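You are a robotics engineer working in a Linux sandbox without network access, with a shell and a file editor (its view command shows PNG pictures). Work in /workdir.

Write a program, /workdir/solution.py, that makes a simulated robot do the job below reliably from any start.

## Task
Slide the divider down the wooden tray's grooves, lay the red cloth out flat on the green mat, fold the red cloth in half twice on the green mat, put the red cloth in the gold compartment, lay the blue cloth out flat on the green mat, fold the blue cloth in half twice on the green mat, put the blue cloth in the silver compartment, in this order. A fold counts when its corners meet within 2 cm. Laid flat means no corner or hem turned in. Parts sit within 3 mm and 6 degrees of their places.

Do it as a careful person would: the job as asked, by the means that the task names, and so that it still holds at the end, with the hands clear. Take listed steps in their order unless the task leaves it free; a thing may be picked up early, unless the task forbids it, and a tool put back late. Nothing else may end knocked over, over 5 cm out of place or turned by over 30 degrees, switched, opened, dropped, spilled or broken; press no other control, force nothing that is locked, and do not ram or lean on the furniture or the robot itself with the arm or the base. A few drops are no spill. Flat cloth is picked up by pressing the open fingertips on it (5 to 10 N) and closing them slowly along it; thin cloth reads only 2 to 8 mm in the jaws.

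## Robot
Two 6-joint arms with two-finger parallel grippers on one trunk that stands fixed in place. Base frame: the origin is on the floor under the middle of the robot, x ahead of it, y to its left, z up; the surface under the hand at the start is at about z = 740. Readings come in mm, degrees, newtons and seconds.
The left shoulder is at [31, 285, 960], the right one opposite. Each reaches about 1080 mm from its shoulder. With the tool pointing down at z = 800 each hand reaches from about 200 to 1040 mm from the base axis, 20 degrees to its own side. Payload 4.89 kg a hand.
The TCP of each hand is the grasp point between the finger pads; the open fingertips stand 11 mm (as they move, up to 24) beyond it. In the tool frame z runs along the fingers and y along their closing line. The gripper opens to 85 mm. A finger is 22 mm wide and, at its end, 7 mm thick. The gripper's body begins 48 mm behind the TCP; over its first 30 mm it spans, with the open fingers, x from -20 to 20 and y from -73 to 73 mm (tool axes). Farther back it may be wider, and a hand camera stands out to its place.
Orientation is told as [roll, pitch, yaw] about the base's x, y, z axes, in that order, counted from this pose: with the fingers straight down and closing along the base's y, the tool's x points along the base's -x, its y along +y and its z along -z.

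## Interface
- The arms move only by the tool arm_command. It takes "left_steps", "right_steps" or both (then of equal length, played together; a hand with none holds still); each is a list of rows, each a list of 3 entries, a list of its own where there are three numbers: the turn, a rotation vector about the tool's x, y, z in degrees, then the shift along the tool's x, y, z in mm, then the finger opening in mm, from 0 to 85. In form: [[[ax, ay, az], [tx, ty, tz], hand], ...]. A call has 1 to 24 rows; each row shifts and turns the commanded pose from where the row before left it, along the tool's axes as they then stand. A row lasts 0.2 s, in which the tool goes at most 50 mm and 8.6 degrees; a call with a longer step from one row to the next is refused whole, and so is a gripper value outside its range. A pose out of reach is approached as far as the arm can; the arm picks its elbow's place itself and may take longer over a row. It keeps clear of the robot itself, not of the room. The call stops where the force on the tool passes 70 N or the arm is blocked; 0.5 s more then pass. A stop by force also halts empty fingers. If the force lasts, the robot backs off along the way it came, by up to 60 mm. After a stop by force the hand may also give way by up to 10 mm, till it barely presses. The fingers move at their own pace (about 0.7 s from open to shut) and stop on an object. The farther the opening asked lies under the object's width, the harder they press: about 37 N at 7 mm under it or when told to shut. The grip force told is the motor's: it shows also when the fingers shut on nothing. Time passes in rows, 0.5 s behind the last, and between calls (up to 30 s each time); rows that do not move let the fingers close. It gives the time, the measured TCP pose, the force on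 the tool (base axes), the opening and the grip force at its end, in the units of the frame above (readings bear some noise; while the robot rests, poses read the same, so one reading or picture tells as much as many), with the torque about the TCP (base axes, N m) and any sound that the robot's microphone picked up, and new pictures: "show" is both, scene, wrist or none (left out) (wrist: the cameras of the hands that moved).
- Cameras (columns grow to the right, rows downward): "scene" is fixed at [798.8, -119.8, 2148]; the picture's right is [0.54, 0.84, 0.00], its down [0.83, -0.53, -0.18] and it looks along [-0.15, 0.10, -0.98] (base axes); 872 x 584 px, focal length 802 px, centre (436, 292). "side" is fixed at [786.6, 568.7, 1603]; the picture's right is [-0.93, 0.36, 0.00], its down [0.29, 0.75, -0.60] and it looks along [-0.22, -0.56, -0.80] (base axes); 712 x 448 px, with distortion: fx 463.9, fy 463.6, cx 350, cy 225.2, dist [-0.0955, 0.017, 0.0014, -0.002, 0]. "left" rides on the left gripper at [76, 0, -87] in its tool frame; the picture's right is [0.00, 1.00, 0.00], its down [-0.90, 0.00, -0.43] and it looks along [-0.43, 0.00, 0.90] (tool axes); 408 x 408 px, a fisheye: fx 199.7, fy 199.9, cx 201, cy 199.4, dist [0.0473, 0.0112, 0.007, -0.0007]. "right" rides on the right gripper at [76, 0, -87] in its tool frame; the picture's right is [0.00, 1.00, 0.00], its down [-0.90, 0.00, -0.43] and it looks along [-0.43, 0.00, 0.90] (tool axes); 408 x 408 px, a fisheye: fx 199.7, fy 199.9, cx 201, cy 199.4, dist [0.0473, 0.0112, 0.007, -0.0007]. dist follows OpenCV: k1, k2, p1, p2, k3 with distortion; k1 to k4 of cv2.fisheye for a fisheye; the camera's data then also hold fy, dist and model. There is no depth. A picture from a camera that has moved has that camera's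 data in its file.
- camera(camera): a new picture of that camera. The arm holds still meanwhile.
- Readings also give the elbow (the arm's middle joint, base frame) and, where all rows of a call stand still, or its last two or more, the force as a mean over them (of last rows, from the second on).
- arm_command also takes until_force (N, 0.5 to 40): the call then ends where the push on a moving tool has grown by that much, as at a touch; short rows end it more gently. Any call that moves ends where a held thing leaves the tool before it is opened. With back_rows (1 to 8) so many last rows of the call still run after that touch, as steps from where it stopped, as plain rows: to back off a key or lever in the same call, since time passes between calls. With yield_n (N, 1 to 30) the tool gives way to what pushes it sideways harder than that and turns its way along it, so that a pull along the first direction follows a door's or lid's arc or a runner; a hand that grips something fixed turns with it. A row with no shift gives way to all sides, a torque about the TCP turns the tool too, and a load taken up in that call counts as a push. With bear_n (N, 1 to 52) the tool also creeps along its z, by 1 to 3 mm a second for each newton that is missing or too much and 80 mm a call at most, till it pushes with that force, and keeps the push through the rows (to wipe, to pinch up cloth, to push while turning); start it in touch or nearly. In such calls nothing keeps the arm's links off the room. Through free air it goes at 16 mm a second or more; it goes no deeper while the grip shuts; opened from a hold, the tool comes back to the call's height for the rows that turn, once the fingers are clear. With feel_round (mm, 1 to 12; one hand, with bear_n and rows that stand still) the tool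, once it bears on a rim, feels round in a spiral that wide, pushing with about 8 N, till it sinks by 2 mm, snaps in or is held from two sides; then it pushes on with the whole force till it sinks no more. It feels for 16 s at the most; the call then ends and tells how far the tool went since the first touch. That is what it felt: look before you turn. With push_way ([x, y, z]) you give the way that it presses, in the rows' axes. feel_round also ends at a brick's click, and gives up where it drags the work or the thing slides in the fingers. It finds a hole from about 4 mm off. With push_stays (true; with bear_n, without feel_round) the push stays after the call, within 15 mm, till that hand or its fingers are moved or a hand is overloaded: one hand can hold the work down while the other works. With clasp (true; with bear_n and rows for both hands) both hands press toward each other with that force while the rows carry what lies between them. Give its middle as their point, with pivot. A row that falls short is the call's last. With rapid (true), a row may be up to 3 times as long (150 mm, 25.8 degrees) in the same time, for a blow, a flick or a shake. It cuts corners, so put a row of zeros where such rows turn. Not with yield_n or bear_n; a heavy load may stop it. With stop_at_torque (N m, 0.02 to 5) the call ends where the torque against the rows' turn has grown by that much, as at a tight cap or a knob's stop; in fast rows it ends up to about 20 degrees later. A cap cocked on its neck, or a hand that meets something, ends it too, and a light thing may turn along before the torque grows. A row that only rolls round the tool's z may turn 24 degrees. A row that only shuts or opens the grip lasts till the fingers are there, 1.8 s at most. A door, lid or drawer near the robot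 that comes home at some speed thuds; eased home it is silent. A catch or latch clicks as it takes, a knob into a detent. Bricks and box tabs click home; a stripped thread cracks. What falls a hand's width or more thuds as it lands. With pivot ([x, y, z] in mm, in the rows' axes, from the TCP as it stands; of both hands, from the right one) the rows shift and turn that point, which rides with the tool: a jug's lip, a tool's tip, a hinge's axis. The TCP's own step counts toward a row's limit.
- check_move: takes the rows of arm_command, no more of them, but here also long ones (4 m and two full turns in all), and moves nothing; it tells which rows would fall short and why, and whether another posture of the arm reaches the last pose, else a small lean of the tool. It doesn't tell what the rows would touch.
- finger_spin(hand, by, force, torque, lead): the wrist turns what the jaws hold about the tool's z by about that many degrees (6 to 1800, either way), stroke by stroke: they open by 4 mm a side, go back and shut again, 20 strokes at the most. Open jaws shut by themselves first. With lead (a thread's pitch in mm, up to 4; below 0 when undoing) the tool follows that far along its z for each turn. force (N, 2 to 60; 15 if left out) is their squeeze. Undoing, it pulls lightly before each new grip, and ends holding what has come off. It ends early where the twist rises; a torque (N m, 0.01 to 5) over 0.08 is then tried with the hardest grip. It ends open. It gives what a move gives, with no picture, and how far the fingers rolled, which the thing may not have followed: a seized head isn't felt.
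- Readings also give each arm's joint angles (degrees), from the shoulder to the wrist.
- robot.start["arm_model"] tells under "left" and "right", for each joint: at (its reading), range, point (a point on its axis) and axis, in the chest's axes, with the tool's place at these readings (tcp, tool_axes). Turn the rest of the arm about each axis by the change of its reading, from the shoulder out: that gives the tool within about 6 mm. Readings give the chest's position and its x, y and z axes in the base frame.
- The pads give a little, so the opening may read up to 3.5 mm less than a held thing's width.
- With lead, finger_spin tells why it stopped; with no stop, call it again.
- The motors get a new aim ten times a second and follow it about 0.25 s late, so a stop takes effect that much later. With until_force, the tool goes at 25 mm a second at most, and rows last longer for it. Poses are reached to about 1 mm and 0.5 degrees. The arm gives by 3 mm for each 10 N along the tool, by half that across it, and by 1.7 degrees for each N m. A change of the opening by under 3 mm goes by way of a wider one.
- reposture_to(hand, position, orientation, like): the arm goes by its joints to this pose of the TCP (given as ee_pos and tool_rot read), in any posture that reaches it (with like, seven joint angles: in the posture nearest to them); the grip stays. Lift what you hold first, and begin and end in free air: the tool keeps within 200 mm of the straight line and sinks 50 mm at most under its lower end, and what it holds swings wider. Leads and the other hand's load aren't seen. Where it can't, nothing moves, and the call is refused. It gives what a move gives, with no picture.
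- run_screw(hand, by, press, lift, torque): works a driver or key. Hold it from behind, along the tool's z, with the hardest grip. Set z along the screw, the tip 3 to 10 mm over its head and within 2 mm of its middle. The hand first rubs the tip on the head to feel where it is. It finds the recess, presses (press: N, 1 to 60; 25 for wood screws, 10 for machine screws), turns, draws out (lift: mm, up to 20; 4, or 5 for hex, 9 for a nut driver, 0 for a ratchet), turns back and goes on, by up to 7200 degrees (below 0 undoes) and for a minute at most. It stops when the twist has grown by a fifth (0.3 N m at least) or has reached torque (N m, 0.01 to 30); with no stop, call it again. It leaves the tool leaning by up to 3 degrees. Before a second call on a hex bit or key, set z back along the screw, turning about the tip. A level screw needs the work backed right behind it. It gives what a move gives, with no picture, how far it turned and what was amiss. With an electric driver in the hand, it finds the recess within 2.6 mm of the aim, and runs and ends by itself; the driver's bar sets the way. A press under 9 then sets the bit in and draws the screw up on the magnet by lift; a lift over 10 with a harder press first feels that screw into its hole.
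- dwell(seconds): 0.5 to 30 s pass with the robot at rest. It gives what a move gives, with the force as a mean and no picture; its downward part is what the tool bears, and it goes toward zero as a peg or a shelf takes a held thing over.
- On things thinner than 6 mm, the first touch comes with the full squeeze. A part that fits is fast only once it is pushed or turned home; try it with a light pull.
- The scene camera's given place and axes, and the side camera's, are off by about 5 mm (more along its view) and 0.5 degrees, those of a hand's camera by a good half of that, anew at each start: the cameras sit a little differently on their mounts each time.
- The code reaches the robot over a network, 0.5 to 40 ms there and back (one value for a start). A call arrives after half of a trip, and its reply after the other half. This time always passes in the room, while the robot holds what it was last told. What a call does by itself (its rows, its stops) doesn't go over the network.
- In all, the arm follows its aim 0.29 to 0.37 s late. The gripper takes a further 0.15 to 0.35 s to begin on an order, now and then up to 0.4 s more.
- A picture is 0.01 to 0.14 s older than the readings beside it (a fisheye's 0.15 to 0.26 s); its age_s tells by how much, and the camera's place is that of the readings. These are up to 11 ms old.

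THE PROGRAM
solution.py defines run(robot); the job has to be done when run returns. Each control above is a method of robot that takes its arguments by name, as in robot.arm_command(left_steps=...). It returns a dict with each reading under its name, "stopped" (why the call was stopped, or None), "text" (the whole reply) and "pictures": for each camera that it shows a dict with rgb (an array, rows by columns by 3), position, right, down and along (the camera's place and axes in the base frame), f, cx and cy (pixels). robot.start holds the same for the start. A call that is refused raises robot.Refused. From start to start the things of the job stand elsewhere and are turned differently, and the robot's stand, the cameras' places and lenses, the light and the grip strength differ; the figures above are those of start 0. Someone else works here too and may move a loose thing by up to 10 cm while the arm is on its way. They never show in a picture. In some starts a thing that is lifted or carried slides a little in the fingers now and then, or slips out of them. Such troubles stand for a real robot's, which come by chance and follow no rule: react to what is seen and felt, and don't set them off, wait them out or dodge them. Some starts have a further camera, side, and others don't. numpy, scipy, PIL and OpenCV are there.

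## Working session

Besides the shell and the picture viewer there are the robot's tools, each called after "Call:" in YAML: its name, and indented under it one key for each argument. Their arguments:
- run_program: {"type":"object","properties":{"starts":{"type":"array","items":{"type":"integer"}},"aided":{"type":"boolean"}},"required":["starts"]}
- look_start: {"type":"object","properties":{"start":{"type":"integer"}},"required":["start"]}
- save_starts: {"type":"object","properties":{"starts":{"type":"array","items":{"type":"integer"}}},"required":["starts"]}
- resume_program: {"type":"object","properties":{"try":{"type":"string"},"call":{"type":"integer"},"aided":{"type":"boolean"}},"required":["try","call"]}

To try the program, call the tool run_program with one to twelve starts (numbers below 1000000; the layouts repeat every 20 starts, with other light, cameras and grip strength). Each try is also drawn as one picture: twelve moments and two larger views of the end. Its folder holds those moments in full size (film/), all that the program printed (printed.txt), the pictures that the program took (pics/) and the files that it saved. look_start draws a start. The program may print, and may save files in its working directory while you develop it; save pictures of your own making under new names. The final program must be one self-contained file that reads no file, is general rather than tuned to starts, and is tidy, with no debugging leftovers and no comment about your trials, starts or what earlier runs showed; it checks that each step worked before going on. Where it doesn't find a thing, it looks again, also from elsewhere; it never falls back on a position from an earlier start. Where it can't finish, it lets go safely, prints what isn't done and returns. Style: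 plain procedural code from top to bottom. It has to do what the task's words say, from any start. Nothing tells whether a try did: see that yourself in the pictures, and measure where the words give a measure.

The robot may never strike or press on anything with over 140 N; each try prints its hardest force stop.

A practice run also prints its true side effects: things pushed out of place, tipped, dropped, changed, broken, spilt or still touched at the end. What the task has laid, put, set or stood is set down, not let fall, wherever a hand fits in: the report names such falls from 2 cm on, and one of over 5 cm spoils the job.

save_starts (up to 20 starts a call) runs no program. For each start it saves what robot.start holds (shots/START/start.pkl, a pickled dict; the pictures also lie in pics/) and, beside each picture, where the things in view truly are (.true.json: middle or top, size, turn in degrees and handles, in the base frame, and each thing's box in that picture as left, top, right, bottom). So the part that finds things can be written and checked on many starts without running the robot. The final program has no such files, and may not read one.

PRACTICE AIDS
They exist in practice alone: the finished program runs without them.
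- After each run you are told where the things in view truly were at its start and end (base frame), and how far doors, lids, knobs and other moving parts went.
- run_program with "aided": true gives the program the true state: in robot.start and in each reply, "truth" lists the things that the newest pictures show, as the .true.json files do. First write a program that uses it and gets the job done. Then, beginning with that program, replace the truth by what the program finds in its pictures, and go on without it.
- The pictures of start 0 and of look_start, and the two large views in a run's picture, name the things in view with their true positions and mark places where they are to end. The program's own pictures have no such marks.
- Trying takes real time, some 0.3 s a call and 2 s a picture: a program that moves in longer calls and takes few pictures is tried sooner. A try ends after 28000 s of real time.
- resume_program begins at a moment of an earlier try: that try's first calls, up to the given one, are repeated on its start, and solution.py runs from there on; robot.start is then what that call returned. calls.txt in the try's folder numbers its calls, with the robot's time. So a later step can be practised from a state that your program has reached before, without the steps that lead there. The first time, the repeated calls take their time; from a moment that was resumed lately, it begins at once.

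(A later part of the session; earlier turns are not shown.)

```bash
cd /workdir; ls src; wc -l src/*.py; cat build.sh; cat src/a_base.py
```

```text
a_base.py
b_cloth.py
b_cloth_012.py
b_cloth_013.py
b_cloth_014.py
b_cloth_015.py
b_cloth_015pre.py
b_cloth_016.py
c_tray.py
c_tray_015.py
dbg.py
e10.py
e13.py
e15.py
e17.py
e9.py
e_t.py
z_run.py
   354 src/a_base.py
   596 src/b_cloth.py
   488 src/b_cloth_012.py
   558 src/b_cloth_013.py
   606 src/b_cloth_014.py
   548 src/b_cloth_015.py
   544 src/b_cloth_015pre.py
   556 src/b_cloth_016.py
   375 src/c_tray.py
   276 src/c_tray_015.py
    45 src/dbg.py
    19 src/e10.py
    28 src/e13.py
    29 src/e15.py
    24 src/e17.py
    33 src/e9.py
    11 src/e_t.py
    29 src/z_run.py
  5119 total
#!/bin/bash
cd /workdir/src && cat a_base.py dbg.py "$@" > ../solution.py && python3 -m py_compile ../solution.py && echo built
import re

import cv2
import numpy as np
from scipy.ndimage import gaussian_filter1d
from scipy.spatial.transform import Rotation
import time, pickle, traceback  #dbg

HANDS = ('left', 'right')
SIDE = {'left': 1, 'right': -1}
FINGERS_DOWN = np.diag([-1.0, 1.0, -1.0])
TIP = 25.0                      # fingertips beyond the TCP, fingers nearly shut
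HALF_FINGER = 11.0
GENTLE = 1.9                    # opening at which several layers of cloth are held lightly
CAMERA_PLACE = np.array([76.0, 0.0, -87.0])
CAMERA_TILT = 25.5
TABLE = 740.0                   # until it has been felt
AHEAD = np.array([650.0, 0.0])

state = {}


def log(*a):  #dbg
    with open('log.txt', 'a') as f:  #dbg
        print('%6.1f' % state['reply']['clock'], *[short(x) for x in a], file=f)  #dbg


# ---------------------------------------------------------------- geometry

def unit(v):
    return np.asarray(v, float) / np.linalg.norm(v)


def across(v):
    return np.array([-v[1], v[0]])


def at(xy, z):
    return np.array([xy[0], xy[1], z], float)


def heading(degrees):
    return np.array([np.cos(np.radians(degrees)), np.sin(np.radians(degrees))])


def angle_of(v):
    return np.degrees(np.arctan2(v[1], v[0]))


def wrap(degrees, period=360.0, middle=0.0):
    return (degrees - middle + period / 2) % period - period / 2 + middle


def distance(a, b):
    return float(np.linalg.norm(np.asarray(a) - np.asarray(b)))


def tilted(axis, degrees):
    """Turn about a level axis."""
    return Rotation.from_rotvec(np.radians(degrees) * at(axis, 0)).as_matrix()


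def yawed(degrees):
    return Rotation.from_euler('z', degrees, degrees=True).as_matrix()


def turned(v, degrees):
    return yawed(degrees)[:2, :2] @ v


def down(yaw):
    """Tool axes with the fingers pointing down."""
    return yawed(yaw) @ FINGERS_DOWN


def fit_line(points):
    """A point, the direction and the largest deviation of the best line."""
    middle = points.mean(0)
    way = np.linalg.svd(points - middle, full_matrices=False)[2][0]
    if way @ (points[-1] - points[0]) < 0:
        way = -way
    return middle, way, np.abs((points - middle) @ across(way)).max()


def crossing(a, b):
    return a[0] + np.linalg.solve(np.c_[a[1], -b[1]], b[0] - a[0])[0] * a[1]


def area(outline):
    x, y = outline.T
    return 0.5 * np.sum(x * np.roll(y, -1) - y * np.roll(x, -1))


def bounding_box(points):
    """Middle, direction of the long sides, length and width."""
    middle, (a, b), turn = cv2.minAreaRect(points.astype(np.float32))
    return np.array(middle), heading(turn if a >= b else turn + 90), max(a, b), min(a, b)


# ---------------------------------------------------------------- moving

def measured(hand):
    reply = state['reply']
    turn = Rotation.from_euler('xyz', reply[hand + '_tool_rot'], degrees=True).as_matrix()
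    return np.array(reply[hand + '_ee_pos'], float), turn @ FINGERS_DOWN


def place_of(hand):
    return state['aim'][hand][0]


def axes_of(hand):
    return state['aim'][hand][1]


def opening_of(hand):
    return state['reply'][hand + '_opening']


def fill_in(hand, way):
    """A waypoint is (place, axes, opening); None keeps the value before it."""
    last = (*state['aim'][hand], state['grip'][hand])
    full = [last]
    for point in way:
        last = tuple(old if new is None else new for old, new in zip(last, point))
        full.append(last)
    return full


def rows_needed(a, b, step):
    turn = np.degrees(Rotation.from_matrix(a[1].T @ b[1]).magnitude())
    return max(1, int(np.ceil(max(distance(a[0], b[0]) / step, turn / 8.4))))


def rows_between(a, b, count):
    axes = a[1]
    turn = Rotation.from_matrix(axes.T @ b[1]).as_rotvec() / count
    shift = (np.asarray(b[0], float) - a[0]) / count
    rows = []
    for _ in range(count):
        rows.append([np.degrees(turn).tolist(), (axes.T @ shift).tolist(), float(b[2])])
        axes = axes @ Rotation.from_rotvec(turn).as_matrix()
    return rows


def move(ways, step=48.0, rest=0, **options):
    """Takes the hands together through their waypoints and returns why it stopped, or None."""
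    full = {h: fill_in(h, list(way) + [(None, None, None)] * rest) for h, way in ways.items()}
    rows, legs = {h: [] for h in ways}, []
    for leg in range(len(next(iter(full.values()))) - 1):
        count = max(rows_needed(way[leg], way[leg + 1], step) for way in full.values())
        legs += [leg] * count
        for h, way in full.items():
            rows[h] += rows_between(way[leg], way[leg + 1], count)
    t0 = time.time()  #dbg
    for first in range(0, len(legs), 24):
        reply = state['reply'] = state['robot'].arm_command(
            **{h + '_steps': r[first:first + 24] for h, r in rows.items()}, **options)
        if reply['stopped'] or 'out of reach' in reply['text']:
            break
    if reply.get('truth'): state['truth'] = reply['truth']  #dbg
    extra = [l for l in reply['text'].splitlines() if not l.startswith(('left_', 'right_', 'chest', 'clock', 'left joints', 'right joints'))]  #dbg
    log('move', len(legs), 'real %.0f' % (time.time() - t0), *['| %s e%s p%s r%s f%s o%s g%s' % (h[0], np.round(measured(h)[0] - full[h][-1][0]).astype(int).tolist(), np.round(reply[h + '_ee_pos'], 1).tolist(), np.round(reply[h + '_tool_rot']).astype(int).tolist(), np.round(reply[h + '_wrist_force']).astype(int).tolist(), reply[h + '_opening'], round(reply[h + '_gripper_force'])) for h in ways], *(['EXTRA'] + extra if extra else []))  #dbg
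    row = re.search(r'stopped in row (\d+)', reply['text'])
    leg = legs[min(first + int(row.group(1)), len(legs)) - 1] if row else legs[-1]
    for h, way in full.items():
        place, axes, state['grip'][h] = way[leg + 1]
        if reply['stopped'] or 'out of reach' in reply['text']:
            place, axes = measured(h)
        state['aim'][h] = (np.asarray(place, float), axes)
    if 'bear_n' in options:
        state['aim'] = {h: (measured(h)[0], axes_of(h)) for h in HANDS}
    if reply['stopped'] and 'left the tool' in reply['text']:
        move({h: way[leg + 1:] for h, way in full.items()}, step, **options)
        return 'slipped'
    return reply['stopped'] or ('out of reach' if 'out of reach' in reply['text'] else None)


def settle(ways, **options):
    """A move through free air, after which the poses are counted from the measured ones."""
    stopped = move(ways, rest=1, **options)
    state['aim'].update({h: measured(h) for h in ways})
    return stopped


def shifted(hand, xy=(0, 0), z=0.0, opening=None):
    return place_of(hand) + at(xy, z), None, opening


def parked(hand):
    return [520.0, 420.0 * SIDE[hand], 1000.0], down(-45 * SIDE[hand]), None


def other(hand):
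    return 'right' if hand == 'left' else 'left'


def let_go():
    """Sets down whatever the hands hold, opens them and takes them clear."""
    holding = [h for h in HANDS if state['grip'][h] <= GENTLE and opening_of(h) > 0.8]
    if holding:
        move({h: [(at(place_of(h), state['z'] + TIP + 15), None, None)] for h in holding}, step=5, until_force=5)
        move({h: [(None, None, 20)] for h in holding}, rest=1)
    move({h: [(at(place_of(h), max(place_of(h)[2], state['z'] + 200)), None, None), parked(h)] for h in HANDS})


# ---------------------------------------------------------------- pictures

def project(picture, points):
    d = np.asarray(points, float) - picture['position']
    x, y, z = d @ picture['right'], d @ picture['down'], d @ picture['along']
    if picture.get('model') == 'fisheye':
        r = np.maximum(np.hypot(x, y), 1e-9)
        t = np.arctan2(r, z)
        k = picture['dist']
        scale = t * (1 + k[0] * t**2 + k[1] * t**4 + k[2] * t**6 + k[3] * t**8) / r
    else:
        scale = 1 / z
    u = picture['cx'] + picture['f'] * x * scale
    v = picture['cy'] + picture.get('fy', picture['f']) * y * scale
    return np.stack([u, v], -1)


def sample(picture, points):
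    """The picture's colours at a grid of points in the base frame."""
    uv = project(picture, points).astype(np.float32)
    return cv2.remap(picture['rgb'], uv[..., 0], uv[..., 1], cv2.INTER_CUBIC).astype(np.float32)


def plane_view(picture, middle, way, along, aside, height):
    """A level plane this high over the mat, with rows along way and columns across it."""
    xy = middle + along[:, None, None] * way + aside[None, :, None] * across(way)
    return sample(picture, np.dstack([xy, np.full(xy.shape[:2], state['z'] + height)]))


def top_view(picture, middle, half, height):
    """1 mm a pixel, rows along x and columns along y."""
    steps = np.arange(-half, half + 1.0)
    return plane_view(picture, middle, heading(0), steps, steps, height)


def outlines(mask, middle, least):
    """Outlines of the patches in a top view, anticlockwise in steps of 1 mm."""
    mask = cv2.morphologyEx(mask.astype(np.uint8), cv2.MORPH_OPEN, np.ones((3, 3), np.uint8))
    found = []
    for contour in cv2.findContours(mask, cv2.RETR_EXTERNAL, cv2.CHAIN_APPROX_NONE)[0]:
        if cv2.contourArea(contour) < least:
            continue
        points = contour[:, 0, ::-1] - len(mask) // 2 + np.asarray(middle, float)
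        points = gaussian_filter1d(points if area(points) > 0 else points[::-1], 1.2, axis=0, mode='wrap')
        points = np.vstack([points, points[:1]])
        run = np.r_[0, np.cumsum(np.linalg.norm(np.diff(points, axis=0), axis=1))]
        steps = np.arange(0, run[-1])
        found.append(np.c_[np.interp(steps, run, points[:, 0]), np.interp(steps, run, points[:, 1])])
    return found


def coloured(picture, view, colour):
    """Where a view shows this colour."""
    r, g, b = cv2.split(cv2.GaussianBlur(view, (0, 0), 0.8) * picture['balance'])
    total = r + g + b + 25
    if colour == 'red':
        return (r - np.maximum(g, b) > 0.13 * total) & (g - b < 0.25 * (r - g))
    if colour == 'blue':
        return (b - g > 0.035 * total) & (b - r > 0.11 * total)
    if colour == 'dark wood':
        return (r - b > 0.05 * total) & (g - b > 0.11 * (r - b)) & (g - b < 0.41 * (r - b))
    if colour == 'green':
        return (g - b > 0.015 * total) & (g - r > 0.07 * total)
    return (r - b > np.maximum(0.06 * total, 11)) & (g - b > 0.25 * (r - g)) & (r - g > 0.015 * total)


def tool_frame(picture):
    sin, cos = np.sin(np.radians(CAMERA_TILT)), np.cos(np.radians(CAMERA_TILT))
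    x = -cos * picture['down'] - sin * picture['along']
    z = -sin * picture['down'] + cos * picture['along']
    axes = np.column_stack([x, picture['right'], z])
    return picture['position'] - axes @ CAMERA_PLACE, axes


def snap(camera):
    reply = state['robot'].camera(camera=camera)
    if reply.get('truth'): state['truth'] = reply['truth']  #dbg
    picture = dict(reply['pictures'][camera])
    for key in ('position', 'right', 'down', 'along'):
        picture[key] = np.array(picture[key], float)
    pixels = picture['rgb'].reshape(-1, 3).astype(np.float32)
    bright = pixels.max(1)
    pale = pixels[(bright > 80) & (bright < 250) & (bright - pixels.min(1) < 0.22 * bright)]
    white = np.median(pale, 0) if len(pale) > 500 else np.ones(3)
    picture['balance'] = (white.mean() / white).astype(np.float32)
    if camera in state['mount']:
        picture['position'] += tool_frame(picture)[1] @ state['mount'][camera]
    return picture


def view_from(hand, xy, height, yaw=0.0):
    move({hand: [(at(xy, state['z'] + height), down(yaw), 85)], other(hand): [parked(other(hand))]}, rest=2)
    return snap(hand)


def search(finder, *what):
    """Looks over the table from one place after another until the finder has an answer."""
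    for hand, y in (('left', 0), ('right', -200), ('left', 250), ('scene', 0)):
        if hand == 'scene':
            move({h: [parked(h)] for h in HANDS})
        picture = snap(hand) if hand == 'scene' else view_from(hand, AHEAD + [45, y], 350)
        found = finder(picture, *what)
        save(picture, 'search_' + finder.__name__)  #dbg
        log('SEARCH', finder.__name__, hand, y, found if found is None or len(found) < 5 else found.mean(0))  #dbg
        if found is not None:
            return found
    return None


def mount_error(picture):
    """How far a hand camera sits off its given place, judged by where it sees the open fingertips."""
    place, axes = tool_frame(picture)
    steps = np.arange(-12, 12.1, 0.2)
    normals, offsets = [], []
    for sign in (1, -1):
        tip = np.array([9.1, sign * 46.0, 9.6])
        y, z = np.meshgrid(tip[1] + steps, tip[2] + steps)
        grey = sample(picture, place + np.stack([np.full_like(y, tip[0]), y, z], -1) @ axes.T)[..., 1]
        finger, ground = np.percentile(grey[:30], 15), np.median(grey[-10:])
        dark = grey < 0.4 * finger + 0.6 * ground
        wide = np.nonzero(dark.sum(1) > 17)[0]
        if ground < finger + 25 or not len(wide) or not 20 < wide.max() < len(steps) - 12:
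            return None
        seen = tip + [0, steps[dark[wide.max() - 8]].mean(), steps[wide.max()]]
        ray = unit(seen - CAMERA_PLACE)
        normals.append(np.eye(3) - np.outer(ray, ray))
        offsets.append(normals[-1] @ (tip - CAMERA_PLACE))
    error = np.linalg.lstsq(np.vstack(normals), np.concatenate(offsets), rcond=None)[0]
    return error if np.linalg.norm(error) < 10 else None


def calibrate(hand):
    """Holds the open fingers over the plain mat to find the hand camera's true place."""
    for yaw in (-45, -90, 0):
        error = mount_error(view_from(hand, state['mat'], 110, yaw * SIDE[hand]))
        log('MOUNT', hand, error)  #dbg
        if error is not None:
            state['mount'][hand] = error
            return


def begin(robot):
    state.update(robot=robot, reply=robot.start, z=TABLE, mount={}, dice=np.random.default_rng(0))
    state['aim'] = {h: measured(h) for h in HANDS}
    state['grip'] = {h: 85.0 for h in HANDS}
    state['truth'] = robot.start.get('truth') or []  #dbg
```

```bash
cd /workdir; cat src/dbg.py; cat src/e15.py; cat src/z_run.py; cat ed.py
```

```text
IDS = {(530.2, 182.0): 0, (530.0, 182.6): 1, (558.9, 203.3): 2, (680.9, 247.4): 3, (683.3, 234.6): 4, (526.0, 194.1): 5, (579.3, 181.5): 6, (397.5, 591.0): 7, (559.1, 234.7): 8, (583.7, 130.8): 9, (514.0, 223.3): 10, (542.5, 141.5): 11}  #dbg
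def which(robot):  #dbg
    p = robot.start['left_ee_pos']  #dbg
    return IDS[min(IDS, key=lambda k: abs(k[0] - p[0]) + abs(k[1] - p[1]))]  #dbg
def truth(name):  #dbg
    return next((t for t in state['truth'] if t['name'] == name), None)  #dbg
def keep(picture, xy, colour, outline, tag, marks=()):  #dbg
    n = state['n'] = state.get('n', 0) + 1  #dbg
    t = truth(colour + ' cloth')  #dbg
    pickle.dump(dict(pic=picture, xy=xy, colour=colour, truth=t, tag=tag), open('v%02d.pkl' % n, 'wb'))  #dbg
    im = top_view(picture, xy, 280, 2)[:, :, ::-1].astype(np.uint8).copy()  #dbg
    for q in marks:  #dbg
        cv2.circle(im, tuple(int(v) for v in (q - xy + 280)[::-1]), 6, (0, 255, 255), 1)  #dbg
    cv2.putText(im, '%s %s' % (tag, '%.0f' % (t['top_z'] - 741) if t else ''), (100, 92), 0, 1.0, (0, 255, 255), 2)  #dbg
    cv2.imwrite('v%02d.png' % n, im)  #dbg
    log('LOOK', n, tag, *(['area', area(outline), 'box', np.array(bounding_box(outline)[2:]), 'mid', bounding_box(outline)[0]] if outline is not None else []), *(['top', t['top_z']] if t else []))  #dbg
def film(hands, tag):  #dbg
    for h in hands:  #dbg
        pic = snap(h)  #dbg
        im = cv2.resize(pic['rgb'][140:270, 136:266, ::-1], (200, 200), interpolation=cv2.INTER_CUBIC)  #dbg
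        im = (255 * (im / 255.0) ** 0.7).astype(np.uint8)  #dbg
        cv2.putText(im, '%s %s %.1f' % (h[0], tag, opening_of(h)), (2, 12), 0, 0.45, (0, 255, 255), 1)  #dbg
        n = state['c'] = state.get('c', 0) + 1  #dbg
        cv2.imwrite('c%02d_%s_%s.png' % (n, tag, h), im)  #dbg
def short(x):  #dbg
    if isinstance(x, (tuple, list)): return [short(y) for y in x]  #dbg
    return np.round(x, 3 if np.abs(x).max() <= 1 else 1).tolist() if isinstance(x, (np.ndarray, float, np.floating)) else x  #dbg
def save(picture, tag):  #dbg
    n = state['s'] = state.get('s', 0) + 1  #dbg
    pickle.dump(dict(pic=picture, z=state['z'], truth=state['truth']), open('s%02d_%s.pkl' % (n, tag), 'wb'))  #dbg
def variant(name, *choices):  #dbg
    if 'rng' not in state: state['rng'] = np.random.default_rng(int(abs(sum(state['robot'].start['left_ee_pos']) + sum(state['robot'].start['right_ee_pos'])) * 1000))  #dbg
    c = choices[state['rng'].integers(len(choices))]  #dbg
    log('VARIANT', name, c)  #dbg
    return c  #dbg
def budget():  #dbg
    if state['reply']['clock'] > BUDGET: raise RuntimeError('budget')  #dbg
BUDGET = 620  #dbg
def closeup(xy, direction, lean, height, tag):  #dbg
    axes = tilted(across(heading(direction)), lean) @ down(direction - 180)  #dbg
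    pose = tip_pose(xy + heading(direction) * 22, height, axes, 85)  #dbg
    move({'left': [(pose[0] + [0, 0, 25], axes, 85), pose], 'right': [parked('right')] * 2}, rest=2)  #dbg
    n = state['q'] = state.get('q', 0) + 1  #dbg
    pickle.dump(dict(pic=snap('left'), xy=xy, direction=direction, lean=lean, look=state['n'], z=state['z']), open('q%03d_%s.pkl' % (n, tag), 'wb'))  #dbg
    move({'left': [shifted('left', z=30)]})  #dbg


def get_ready():
    """Finds the mat and the tray, and checks the hand cameras."""
    state['mat'] = search(mat_in)
    if state['mat'] is None:
        return False
    for hand in ('right', 'left'):
        calibrate(hand)
    feel_mat()
    return locate_tray()


def run(robot):
    begin(robot)
    steps = [('finding the mat and the tray', get_ready, ()),
             ('sliding the divider down its grooves', lambda: fit_divider() or True, ()),
             ('folding the red cloth and putting it in the gold compartment', pack, ('red', -1)),
             ('folding the blue cloth and putting it in the silver compartment', pack, ('blue', 1))]
    try:
        while steps and steps[0][1](*steps[0][2]):
            steps.pop(0)
    except robot.Refused as refusal:
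        print('The robot refused a move:', refusal)
    except Exception:  #dbg
        log(traceback.format_exc())  #dbg
    let_go()
    for name, _, _ in steps:
        print('Not done:', name)


def get_ready():
    """Finds the mat and the tray, and checks the hand cameras."""
    state['mat'] = search(mat_in)
    if state['mat'] is None:
        return False
    for hand in ('right', 'left'):
        calibrate(hand)
    feel_mat()
    return locate_tray()


def run(robot):
    begin(robot)
    steps = [('finding the mat and the tray', get_ready, ()),
             ('sliding the divider down its grooves', fit_divider, ()),
             ('folding the red cloth and putting it in the gold compartment', pack, ('red', -1)),
             ('folding the blue cloth and putting it in the silver compartment', pack, ('blue', 1))]
    try:
        while steps and steps[0][1](*steps[0][2]):
            steps.pop(0)
    except robot.Refused as refusal:
        print('The robot refused a move:', refusal)
    except Exception:  #dbg
        log(traceback.format_exc())  #dbg
    let_go()
    for name, _, _ in steps:
        print('Not done:', name)
import re
def sub(f,a,b,n=1):
    f='/workdir/src/'+f; s=open(f).read(); assert s.count(a)>=1,(f,a); assert n==0 or s.count(a)==n,(f,a,s.count(a)); open(f,'w').write(s.replace(a,b))
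def subfn(f,name,new):
    f='/workdir/src/'+f; s=open(f).read(); m=re.search(r'^def %s\(.*?(?=^def |^# -----|^[A-Z_]+ = |\Z)'%name,s,re.S|re.M); assert m,name
    open(f,'w').write(s[:m.start()]+(new.strip('\n')+'\n\n\n' if new else '')+s[m.end():])
```

```bash
cd /workdir; sed -n 1,310p src/b_cloth.py
```

```text
# ---------------------------------------------------------------- seeing cloth

CLOTH = 254.0                   # side of a cloth
PINCH = 28.0                    # opening from which a ridge is gathered
MAT_HALF = np.array([175.0, 195.0])
STEEPEST = 0.4                  # least share of y in the line between the two hands


def nearest_patch(picture, colour, xy, half, height, within):
    patches = outlines(coloured(picture, top_view(picture, xy, half, height), colour), xy, 5000)
    patches = [patch for patch in patches if distance(patch.mean(0), xy) < within]
    return min(patches, key=lambda patch: distance(patch.mean(0), xy), default=None)


def cloth_in(picture, colour):
    outline = nearest_patch(picture, colour, state['mat'], 550, 15, 440)
    return None if outline is None else outline.mean(0)


def look_at_cloth(colour, xy, height=195.0, thickness=2.0, tag=''):
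    """The outline of the cloth round xy, or None."""
    picture = view_from('left' if xy[1] > 150 else 'right', xy + [55, 0], height)
    outline = nearest_patch(picture, colour, xy, 280, thickness, 120)
    keep(picture, xy, colour, outline, tag)  #dbg
    return outline


def find_cloth(colour, tag=''):
    """The cloth's outline, on the mat or wherever else it lies; or None."""
    outline = look_at_cloth(colour, state['mat'], tag=tag)
    for _ in range(3):
        rough = search(cloth_in, colour) if outline is None else None
        if rough is None:
            break
        outline = look_at_cloth(colour, rough, 170, tag='pile')
    return outline


def straight_run(outline, start, sign):
    """Index of the point up to which the outline runs straight on from a corner."""
    count = len(outline)
    length = 12
    while length < min(300, count // 2):
        part = outline[(start + sign * np.arange(3, length + 4)) % count]
        if np.abs((part - part[0]) @ across(unit(part[-1] - part[0]))).max() > 2.5 + 0.025 * length:
            break
        length += 4
    part = outline[(start + sign * np.arange(3, length)) % count]
    aside = across(unit(part[max(5, len(part) - 25)] - part[0]))
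    reach = (part - part[0]) @ unit(part[-1] - part[0]) - 3 * np.abs((part - part[0]) @ aside)
    return (start + sign * (3 + np.argmax(reach))) % count


def find_corners(outline):
    """The outline's corners; the lower the doubt, the more one looks like a corner of the cloth itself."""
    count = len(outline)
    before, after = outline - np.roll(outline, 12, 0), np.roll(outline, -12, 0) - outline
    bend = wrap(angle_of(after.T) - angle_of(before.T))
    corners = []
    for i in range(count):
        if bend[i] < min(40, bend.max()) or bend[i] < bend[np.arange(i - 10, i + 11) % count].max():
            continue
        a = fit_line(outline[np.arange(i - 26, i - 3) % count])
        b = fit_line(outline[np.arange(i + 4, i + 27) % count])
        inner = 180 - wrap(angle_of(b[1]) - angle_of(a[1]))
        tip = crossing(a, b) if 35 < inner < 145 else outline[i]
        blunt = distance(tip, outline[i])
        tip = tip if blunt <= 5 else outline[i]
        ends = [outline[straight_run(outline, i, sign)] for sign in (-1, 1)]
        shortest = min(distance(end, tip) for end in ends)
        doubt = (abs(inner - 90) / 12 + max(0, blunt - 2) / 1.5 + max(0, a[2] + b[2] - 1.2)
                 - min(shortest, 100) / 50)
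        corners.append(dict(index=i, tip=tip, ends=ends, ways=[-a[1], b[1]], into=unit(b[1] - a[1]), doubt=doubt))
    return corners


def four_corners(outline):
    """Corners of a roughly four-sided outline, anticlockwise, and how far each side strays from straight."""
    middle, way, _, _ = bounding_box(outline)
    ends = [np.argmax((outline - middle) @ turned(way, 45 + 90 * k)) for k in range(4)]
    sides = [np.roll(outline, -a, 0)[:(b - a) % len(outline) + 1] for a, b in zip(ends, ends[1:] + ends[:1])]
    if min(len(side) for side in sides) < 50:
        return outline[ends], np.full(4, 99.0)
    lines = [fit_line(side[6:-6]) for side in sides]
    corners = np.array([crossing(lines[k - 1], lines[k]) for k in range(4)])
    return corners, np.array([line[2] for line in lines])


def side_middles(corners):
    return (corners + np.roll(corners, -1, 0)) / 2


def measures(outline):
    """Width and length of a four-sided outline, its worst flaw and how far it is out of square, all in mm."""
    corners, strays = four_corners(outline)
    middles = side_middles(corners)
    width, length = sorted([distance(middles[0], middles[2]), distance(middles[1], middles[3])])
    blunt = [np.linalg.norm(outline - corner, axis=1).min() - 3 for corner in corners]
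    askew = abs(distance(corners[0], corners[2]) - distance(corners[1], corners[3]))
    log('MEASURES', width, length, 'stray', strays, 'blunt', np.array(blunt) + 3, 'askew', askew, 'sides', np.linalg.norm(corners - np.roll(corners, -1, 0), axis=1))  #dbg
    return width, length, max(*strays, *blunt), askew


def nearest(outline, xy):
    return outline[np.argmin(np.linalg.norm(outline - xy, axis=1))]


def unevenness(outline):
    """How far a spread cloth falls short of its full square, in mm; a blunt corner weighs more than a wrinkle."""
    if coverage(outline) < 0.88:
        return np.inf
    corners, strays = four_corners(outline)
    blunt = [distance(corner, nearest(outline, corner)) for corner in corners]
    spans = [distance(*(nearest(outline, corners[i] + (corners[j] - corners[i]) * share)
                        for i, j in ((k, k + 1), (k - 1, k - 2)))) for k in (0, 1) for share in (0.13, 0.5, 0.87)]
    askew = abs(distance(corners[0], corners[2]) - distance(corners[1], corners[3]))
    log('UNEVEN', 'blunt', np.array(blunt), 'stray', strays, 'short', CLOTH - 3 - np.array(spans), 'askew', askew)  #dbg
    return max(1.4 * max(blunt), 1.3 * max(strays), CLOTH - 3 - min(spans), askew / 2)


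def edge_ahead(outline, xy, way):
    """Where a finger that goes from xy along way leaves the cloth."""
    track = (outline - xy)[np.abs((outline - xy) @ across(way)) < HALF_FINGER] @ way
    return xy + way * np.percentile(track[track > 0], 75)


def coverage(outline):
    return area(outline) / CLOTH**2


def on_mat(outline):
    return (np.abs(outline - state['mat']) < MAT_HALF).all()


def is_halved(outline):
    width, length, flaw, askew = measures(outline)
    corners = four_corners(outline)[0]
    ends = np.sort(np.linalg.norm(corners - np.roll(corners, -1, 0), axis=1))[:2]
    return 116 < ends[0] and ends[1] < 134 and 240 < length < 262 and flaw < 11 and askew < 16


def is_quartered(outline):
    width, length, flaw, askew = measures(outline)
    return 105 < width and length < 150 and flaw < 16 and askew < 25


# ---------------------------------------------------------------- gripping cloth

def tip_pose(xy, height, axes, opening=None):
    """Waypoint with the fingertips this high over the mat."""
    return at(xy, state['z'] + height + HALF_FINGER * abs(axes[2, 0])) - axes[:, 2] * TIP, axes, opening


def tip_of(hand):
    return (place_of(hand) + axes_of(hand)[:, 2] * TIP)[:2]


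def bear(hands, force, **options):
    return move({h: [(None, None, None)] * 2 for h in hands}, bear_n=force, **options)


def lift_off(hands):
    move({h: [shifted(h, z=15), shifted(h, z=100)] for h in hands})


def touch(spots, opening, force):
    """Sets the fingertips down on spots, given as {hand: (xy, axes)}, and presses. True once they all bear."""
    if settle({h: [tip_pose(xy - axes[:2, 2] * 60, 110, axes, opening), tip_pose(xy, 45, axes, opening)]
               for h, (xy, axes) in spots.items()}):
        lift_off(spots)
        return False
    if not move({h: [tip_pose(xy, height, axes, opening) for height in (12, 4)] for h, (xy, axes) in spots.items()}):
        for _ in range(4):
            bear(spots, force)
            if min(state['reply'][h + '_wrist_force'][2] for h in spots) > 0.5 * force:
                return True
    lift_off(spots)
    return False


def holds(hands):
    return all(state['grip'][h] <= GENTLE and opening_of(h) > 0.8 for h in hands)


def squeeze(hands, least):
    """Shuts the fingers anew where they have come to rest with less than this force."""
    for wider in (4.5, 6, 7.5):
        weak = [h for h in hands if holds([h]) and state['reply'][h + '_gripper_force'] < least]
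        if weak:
            before = [(opening_of(h), state['reply'][h + '_gripper_force']) for h in weak]  #dbg
            move({h: [(None, None, max(wider, opening_of(h) - 1))] for h in weak}, rest=1)
            move({h: [(None, None, 0)] for h in weak}, rest=1)
            log('SQUEEZE', wider, before, [(opening_of(h), state['reply'][h + '_gripper_force']) for h in weak])  #dbg


def pinch(spots, opening, gentle=False, force=7, pinned=(0, 0)):
    """Gathers a ridge of cloth between the fingers. The finger on the side of pinned stays where it is."""
    if not touch(spots, opening, force):
        state['missed'] += [xy for xy, _ in spots.values()]
        log('PINCH', 'no touch')  #dbg
        return False
    log('MOMENT', [(state['reply'][h + '_moment'], state['reply'][h + '_wrist_force']) for h in spots])  #dbg
    last, shut, least = (9, GENTLE, 3) if gentle else (5.5, 0, 13)
    stages = [*np.linspace(opening, last, round((opening - last) / 5.5) + 1)[1:], shut]
    move({h: [shifted(h, np.multiply(pinned, (opening - stage) / 2), opening=stage) for stage in stages]
          for h in spots}, rest=2, bear_n=force)
    if max(opening_of(h) for h in spots) > 3.2:
        move({h: [shifted(h, z=3)] for h in spots}, rest=3)
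    squeeze(spots, least)
    log('PINCH', [opening_of(h) for h in spots], [round(state['reply'][h + '_gripper_force']) for h in spots])  #dbg
    state['missed'] += [spots[h][0] for h in spots if not holds([h])]
    return holds(spots)


def iron_out(hands, opening, outward=(0, 0), pull=0.0):
    """Lets go of ridges by smoothing them down, then draws the cloth outward by pull."""
    hands = [h for h in hands if state['grip'][h] <= GENTLE]
    if hands:
        bear(hands, 4)
        move({h: [shifted(h, np.multiply(outward, stage / 2), opening=stage) for stage in np.linspace(0, opening, 7)[1:]]
              + [shifted(h, np.multiply(outward, opening / 2 + pull))] for h in hands}, step=7, rest=1, bear_n=4)
        lift_off(hands)


def misses_near(xy):
    return sum(distance(xy, spot) < 40 for spot in state['missed'])


def left_first(a, b):
    return (a, b) if a[1] > b[1] else (b, a)


def side_by_side(a, b, leans=None, tilt=0.0):
    """Spots for both hands, closing across the line from b to a and leaning apart where they are close."""
    along = unit(a - b)
    if leans is None:
        leans = [np.clip((135 - distance(a, b)) / 4, 0, 18)] * 2
    turn = angle_of(along) - 90
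    return {h: (xy, tilted(along, tilt) @ tilted(across(along), lean * SIDE[h]) @ down(turn - 90 * SIDE[h]))
            for h, xy, lean in zip(HANDS, (a, b), leans)}, turn


def carry(spots, stations, **options):
    """Moves both hands as a pair. A station is: middle, height, turn of the pair, span, tilt."""
    first_turn = angle_of(spots['left'][0] - spots['right'][0]) - 90
    ways = {h: [] for h in HANDS}
    for middle, height, turn, span, tilt in stations:
        along = heading(90 + turn)
        for h in HANDS:
            axes = tilted(along, tilt) @ yawed(turn - first_turn) @ spots[h][1]
            ways[h].append(tip_pose(middle + SIDE[h] * along * span / 2, height, axes))
    return move(ways, **options)


def slide(a, b, shift, turn=0.0):
    """Presses on two points of the cloth and slides it over the mat."""
    spots, _ = side_by_side(*left_first(a, b))
    if touch(spots, 4, 5):
        arms = {h: place_of(h)[:2] - (a + b) / 2 for h in HANDS}
        move({h: [(place_of(h) + at(shift * part + turned(arm, turn * part) * (1 + part / 80) - arm, 0),
                   yawed(turn * part) @ axes_of(h), None) for part in (1 / 3, 2 / 3, 1)] for h, arm in arms.items()},
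             step=9, rest=1, bear_n=5)
        lift_off(HANDS)


# ---------------------------------------------------------------- laying flat

def room_at(xy):
    """Distance from the tray's walls and its divider."""
    middle, way = state['tray']
    x, y = np.abs([(xy - middle) @ way, (xy - middle) @ across(way)])
    beyond = np.array([x, y]) - np.array(TRAY) / 2
    return np.linalg.norm(np.maximum(beyond, 0)) if beyond.max() > 0 else min(x, -beyond.max() - WALL)


def best_grip(outline, corners):
    """Where one hand should take the cloth, and the way into the cloth from there."""
    middle = outline.mean(0)
    grips = [(c['tip'] + c['into'] * (28 + 10 * min(misses_near(c['tip']), 3)), c['into'],
              c['doubt'] - distance(c['tip'], middle) / 60 + 2 * misses_near(c['tip'])) for c in corners]
    grips += [(point + unit(middle - point) * 28, unit(middle - point), 6 + 2 * misses_near(point))
              for point in outline[::25]]
    return min(grips, key=lambda grip: grip[2] + 5 * max(0, 50 - room_at(grip[0]))
               + 6 * (distance(grip[0], state['dropped']) < 70) + state['dice'].uniform(0, state['tries'] / 2))[:2]


def shake_out(xy, into):
    """Hangs the cloth from one point, shakes it and draws it out across the mat."""
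    hand = 'left' if xy[1] > state['mat'][1] else 'right'
    misses = misses_near(xy)
    yaw = wrap(angle_of(into) + 90 * (1 + misses % 2), 180, -30 * SIDE[hand])
    opening = PINCH + 4 + (8 * min(misses, 3) if room_at(xy) > 70 else 0)
    move({hand: [tip_pose(xy, 140, down(yaw), opening)], other(hand): [parked(other(hand))]})
    if not pinch({hand: (xy, down(yaw))}, opening, gentle=True):
        return iron_out([hand], opening)
    way = unit([1, SIDE[hand]])
    turn = wrap(angle_of(-way) - angle_of(into))
    if abs(yaw + turn + 30 * SIDE[hand]) > 130:
        turn -= 180 * np.sign(turn)
    high, start, end = state['mat'] - way * 90, state['mat'] - way * 165, state['mat'] + way * 150
    axes = down(yaw + turn)
    move({hand: [tip_pose(xy, 140, down(yaw)), tip_pose((xy + high) / 2, 320, down(yaw + turn / 2)),
                 tip_pose(high, 370, axes)]})
    if holds([hand]):
        move({hand: [shifted(hand, z=40), shifted(hand, z=-30)] * 2 + [shifted(hand)]}, step=150, rapid=True)
    move({hand: [tip_pose(start, 320, axes), tip_pose(end - way * 30, 26, axes), tip_pose(end, 8, axes)]}, step=40)
    iron_out([hand], opening + 6)
    state.update(missed=[], dropped=end)
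```

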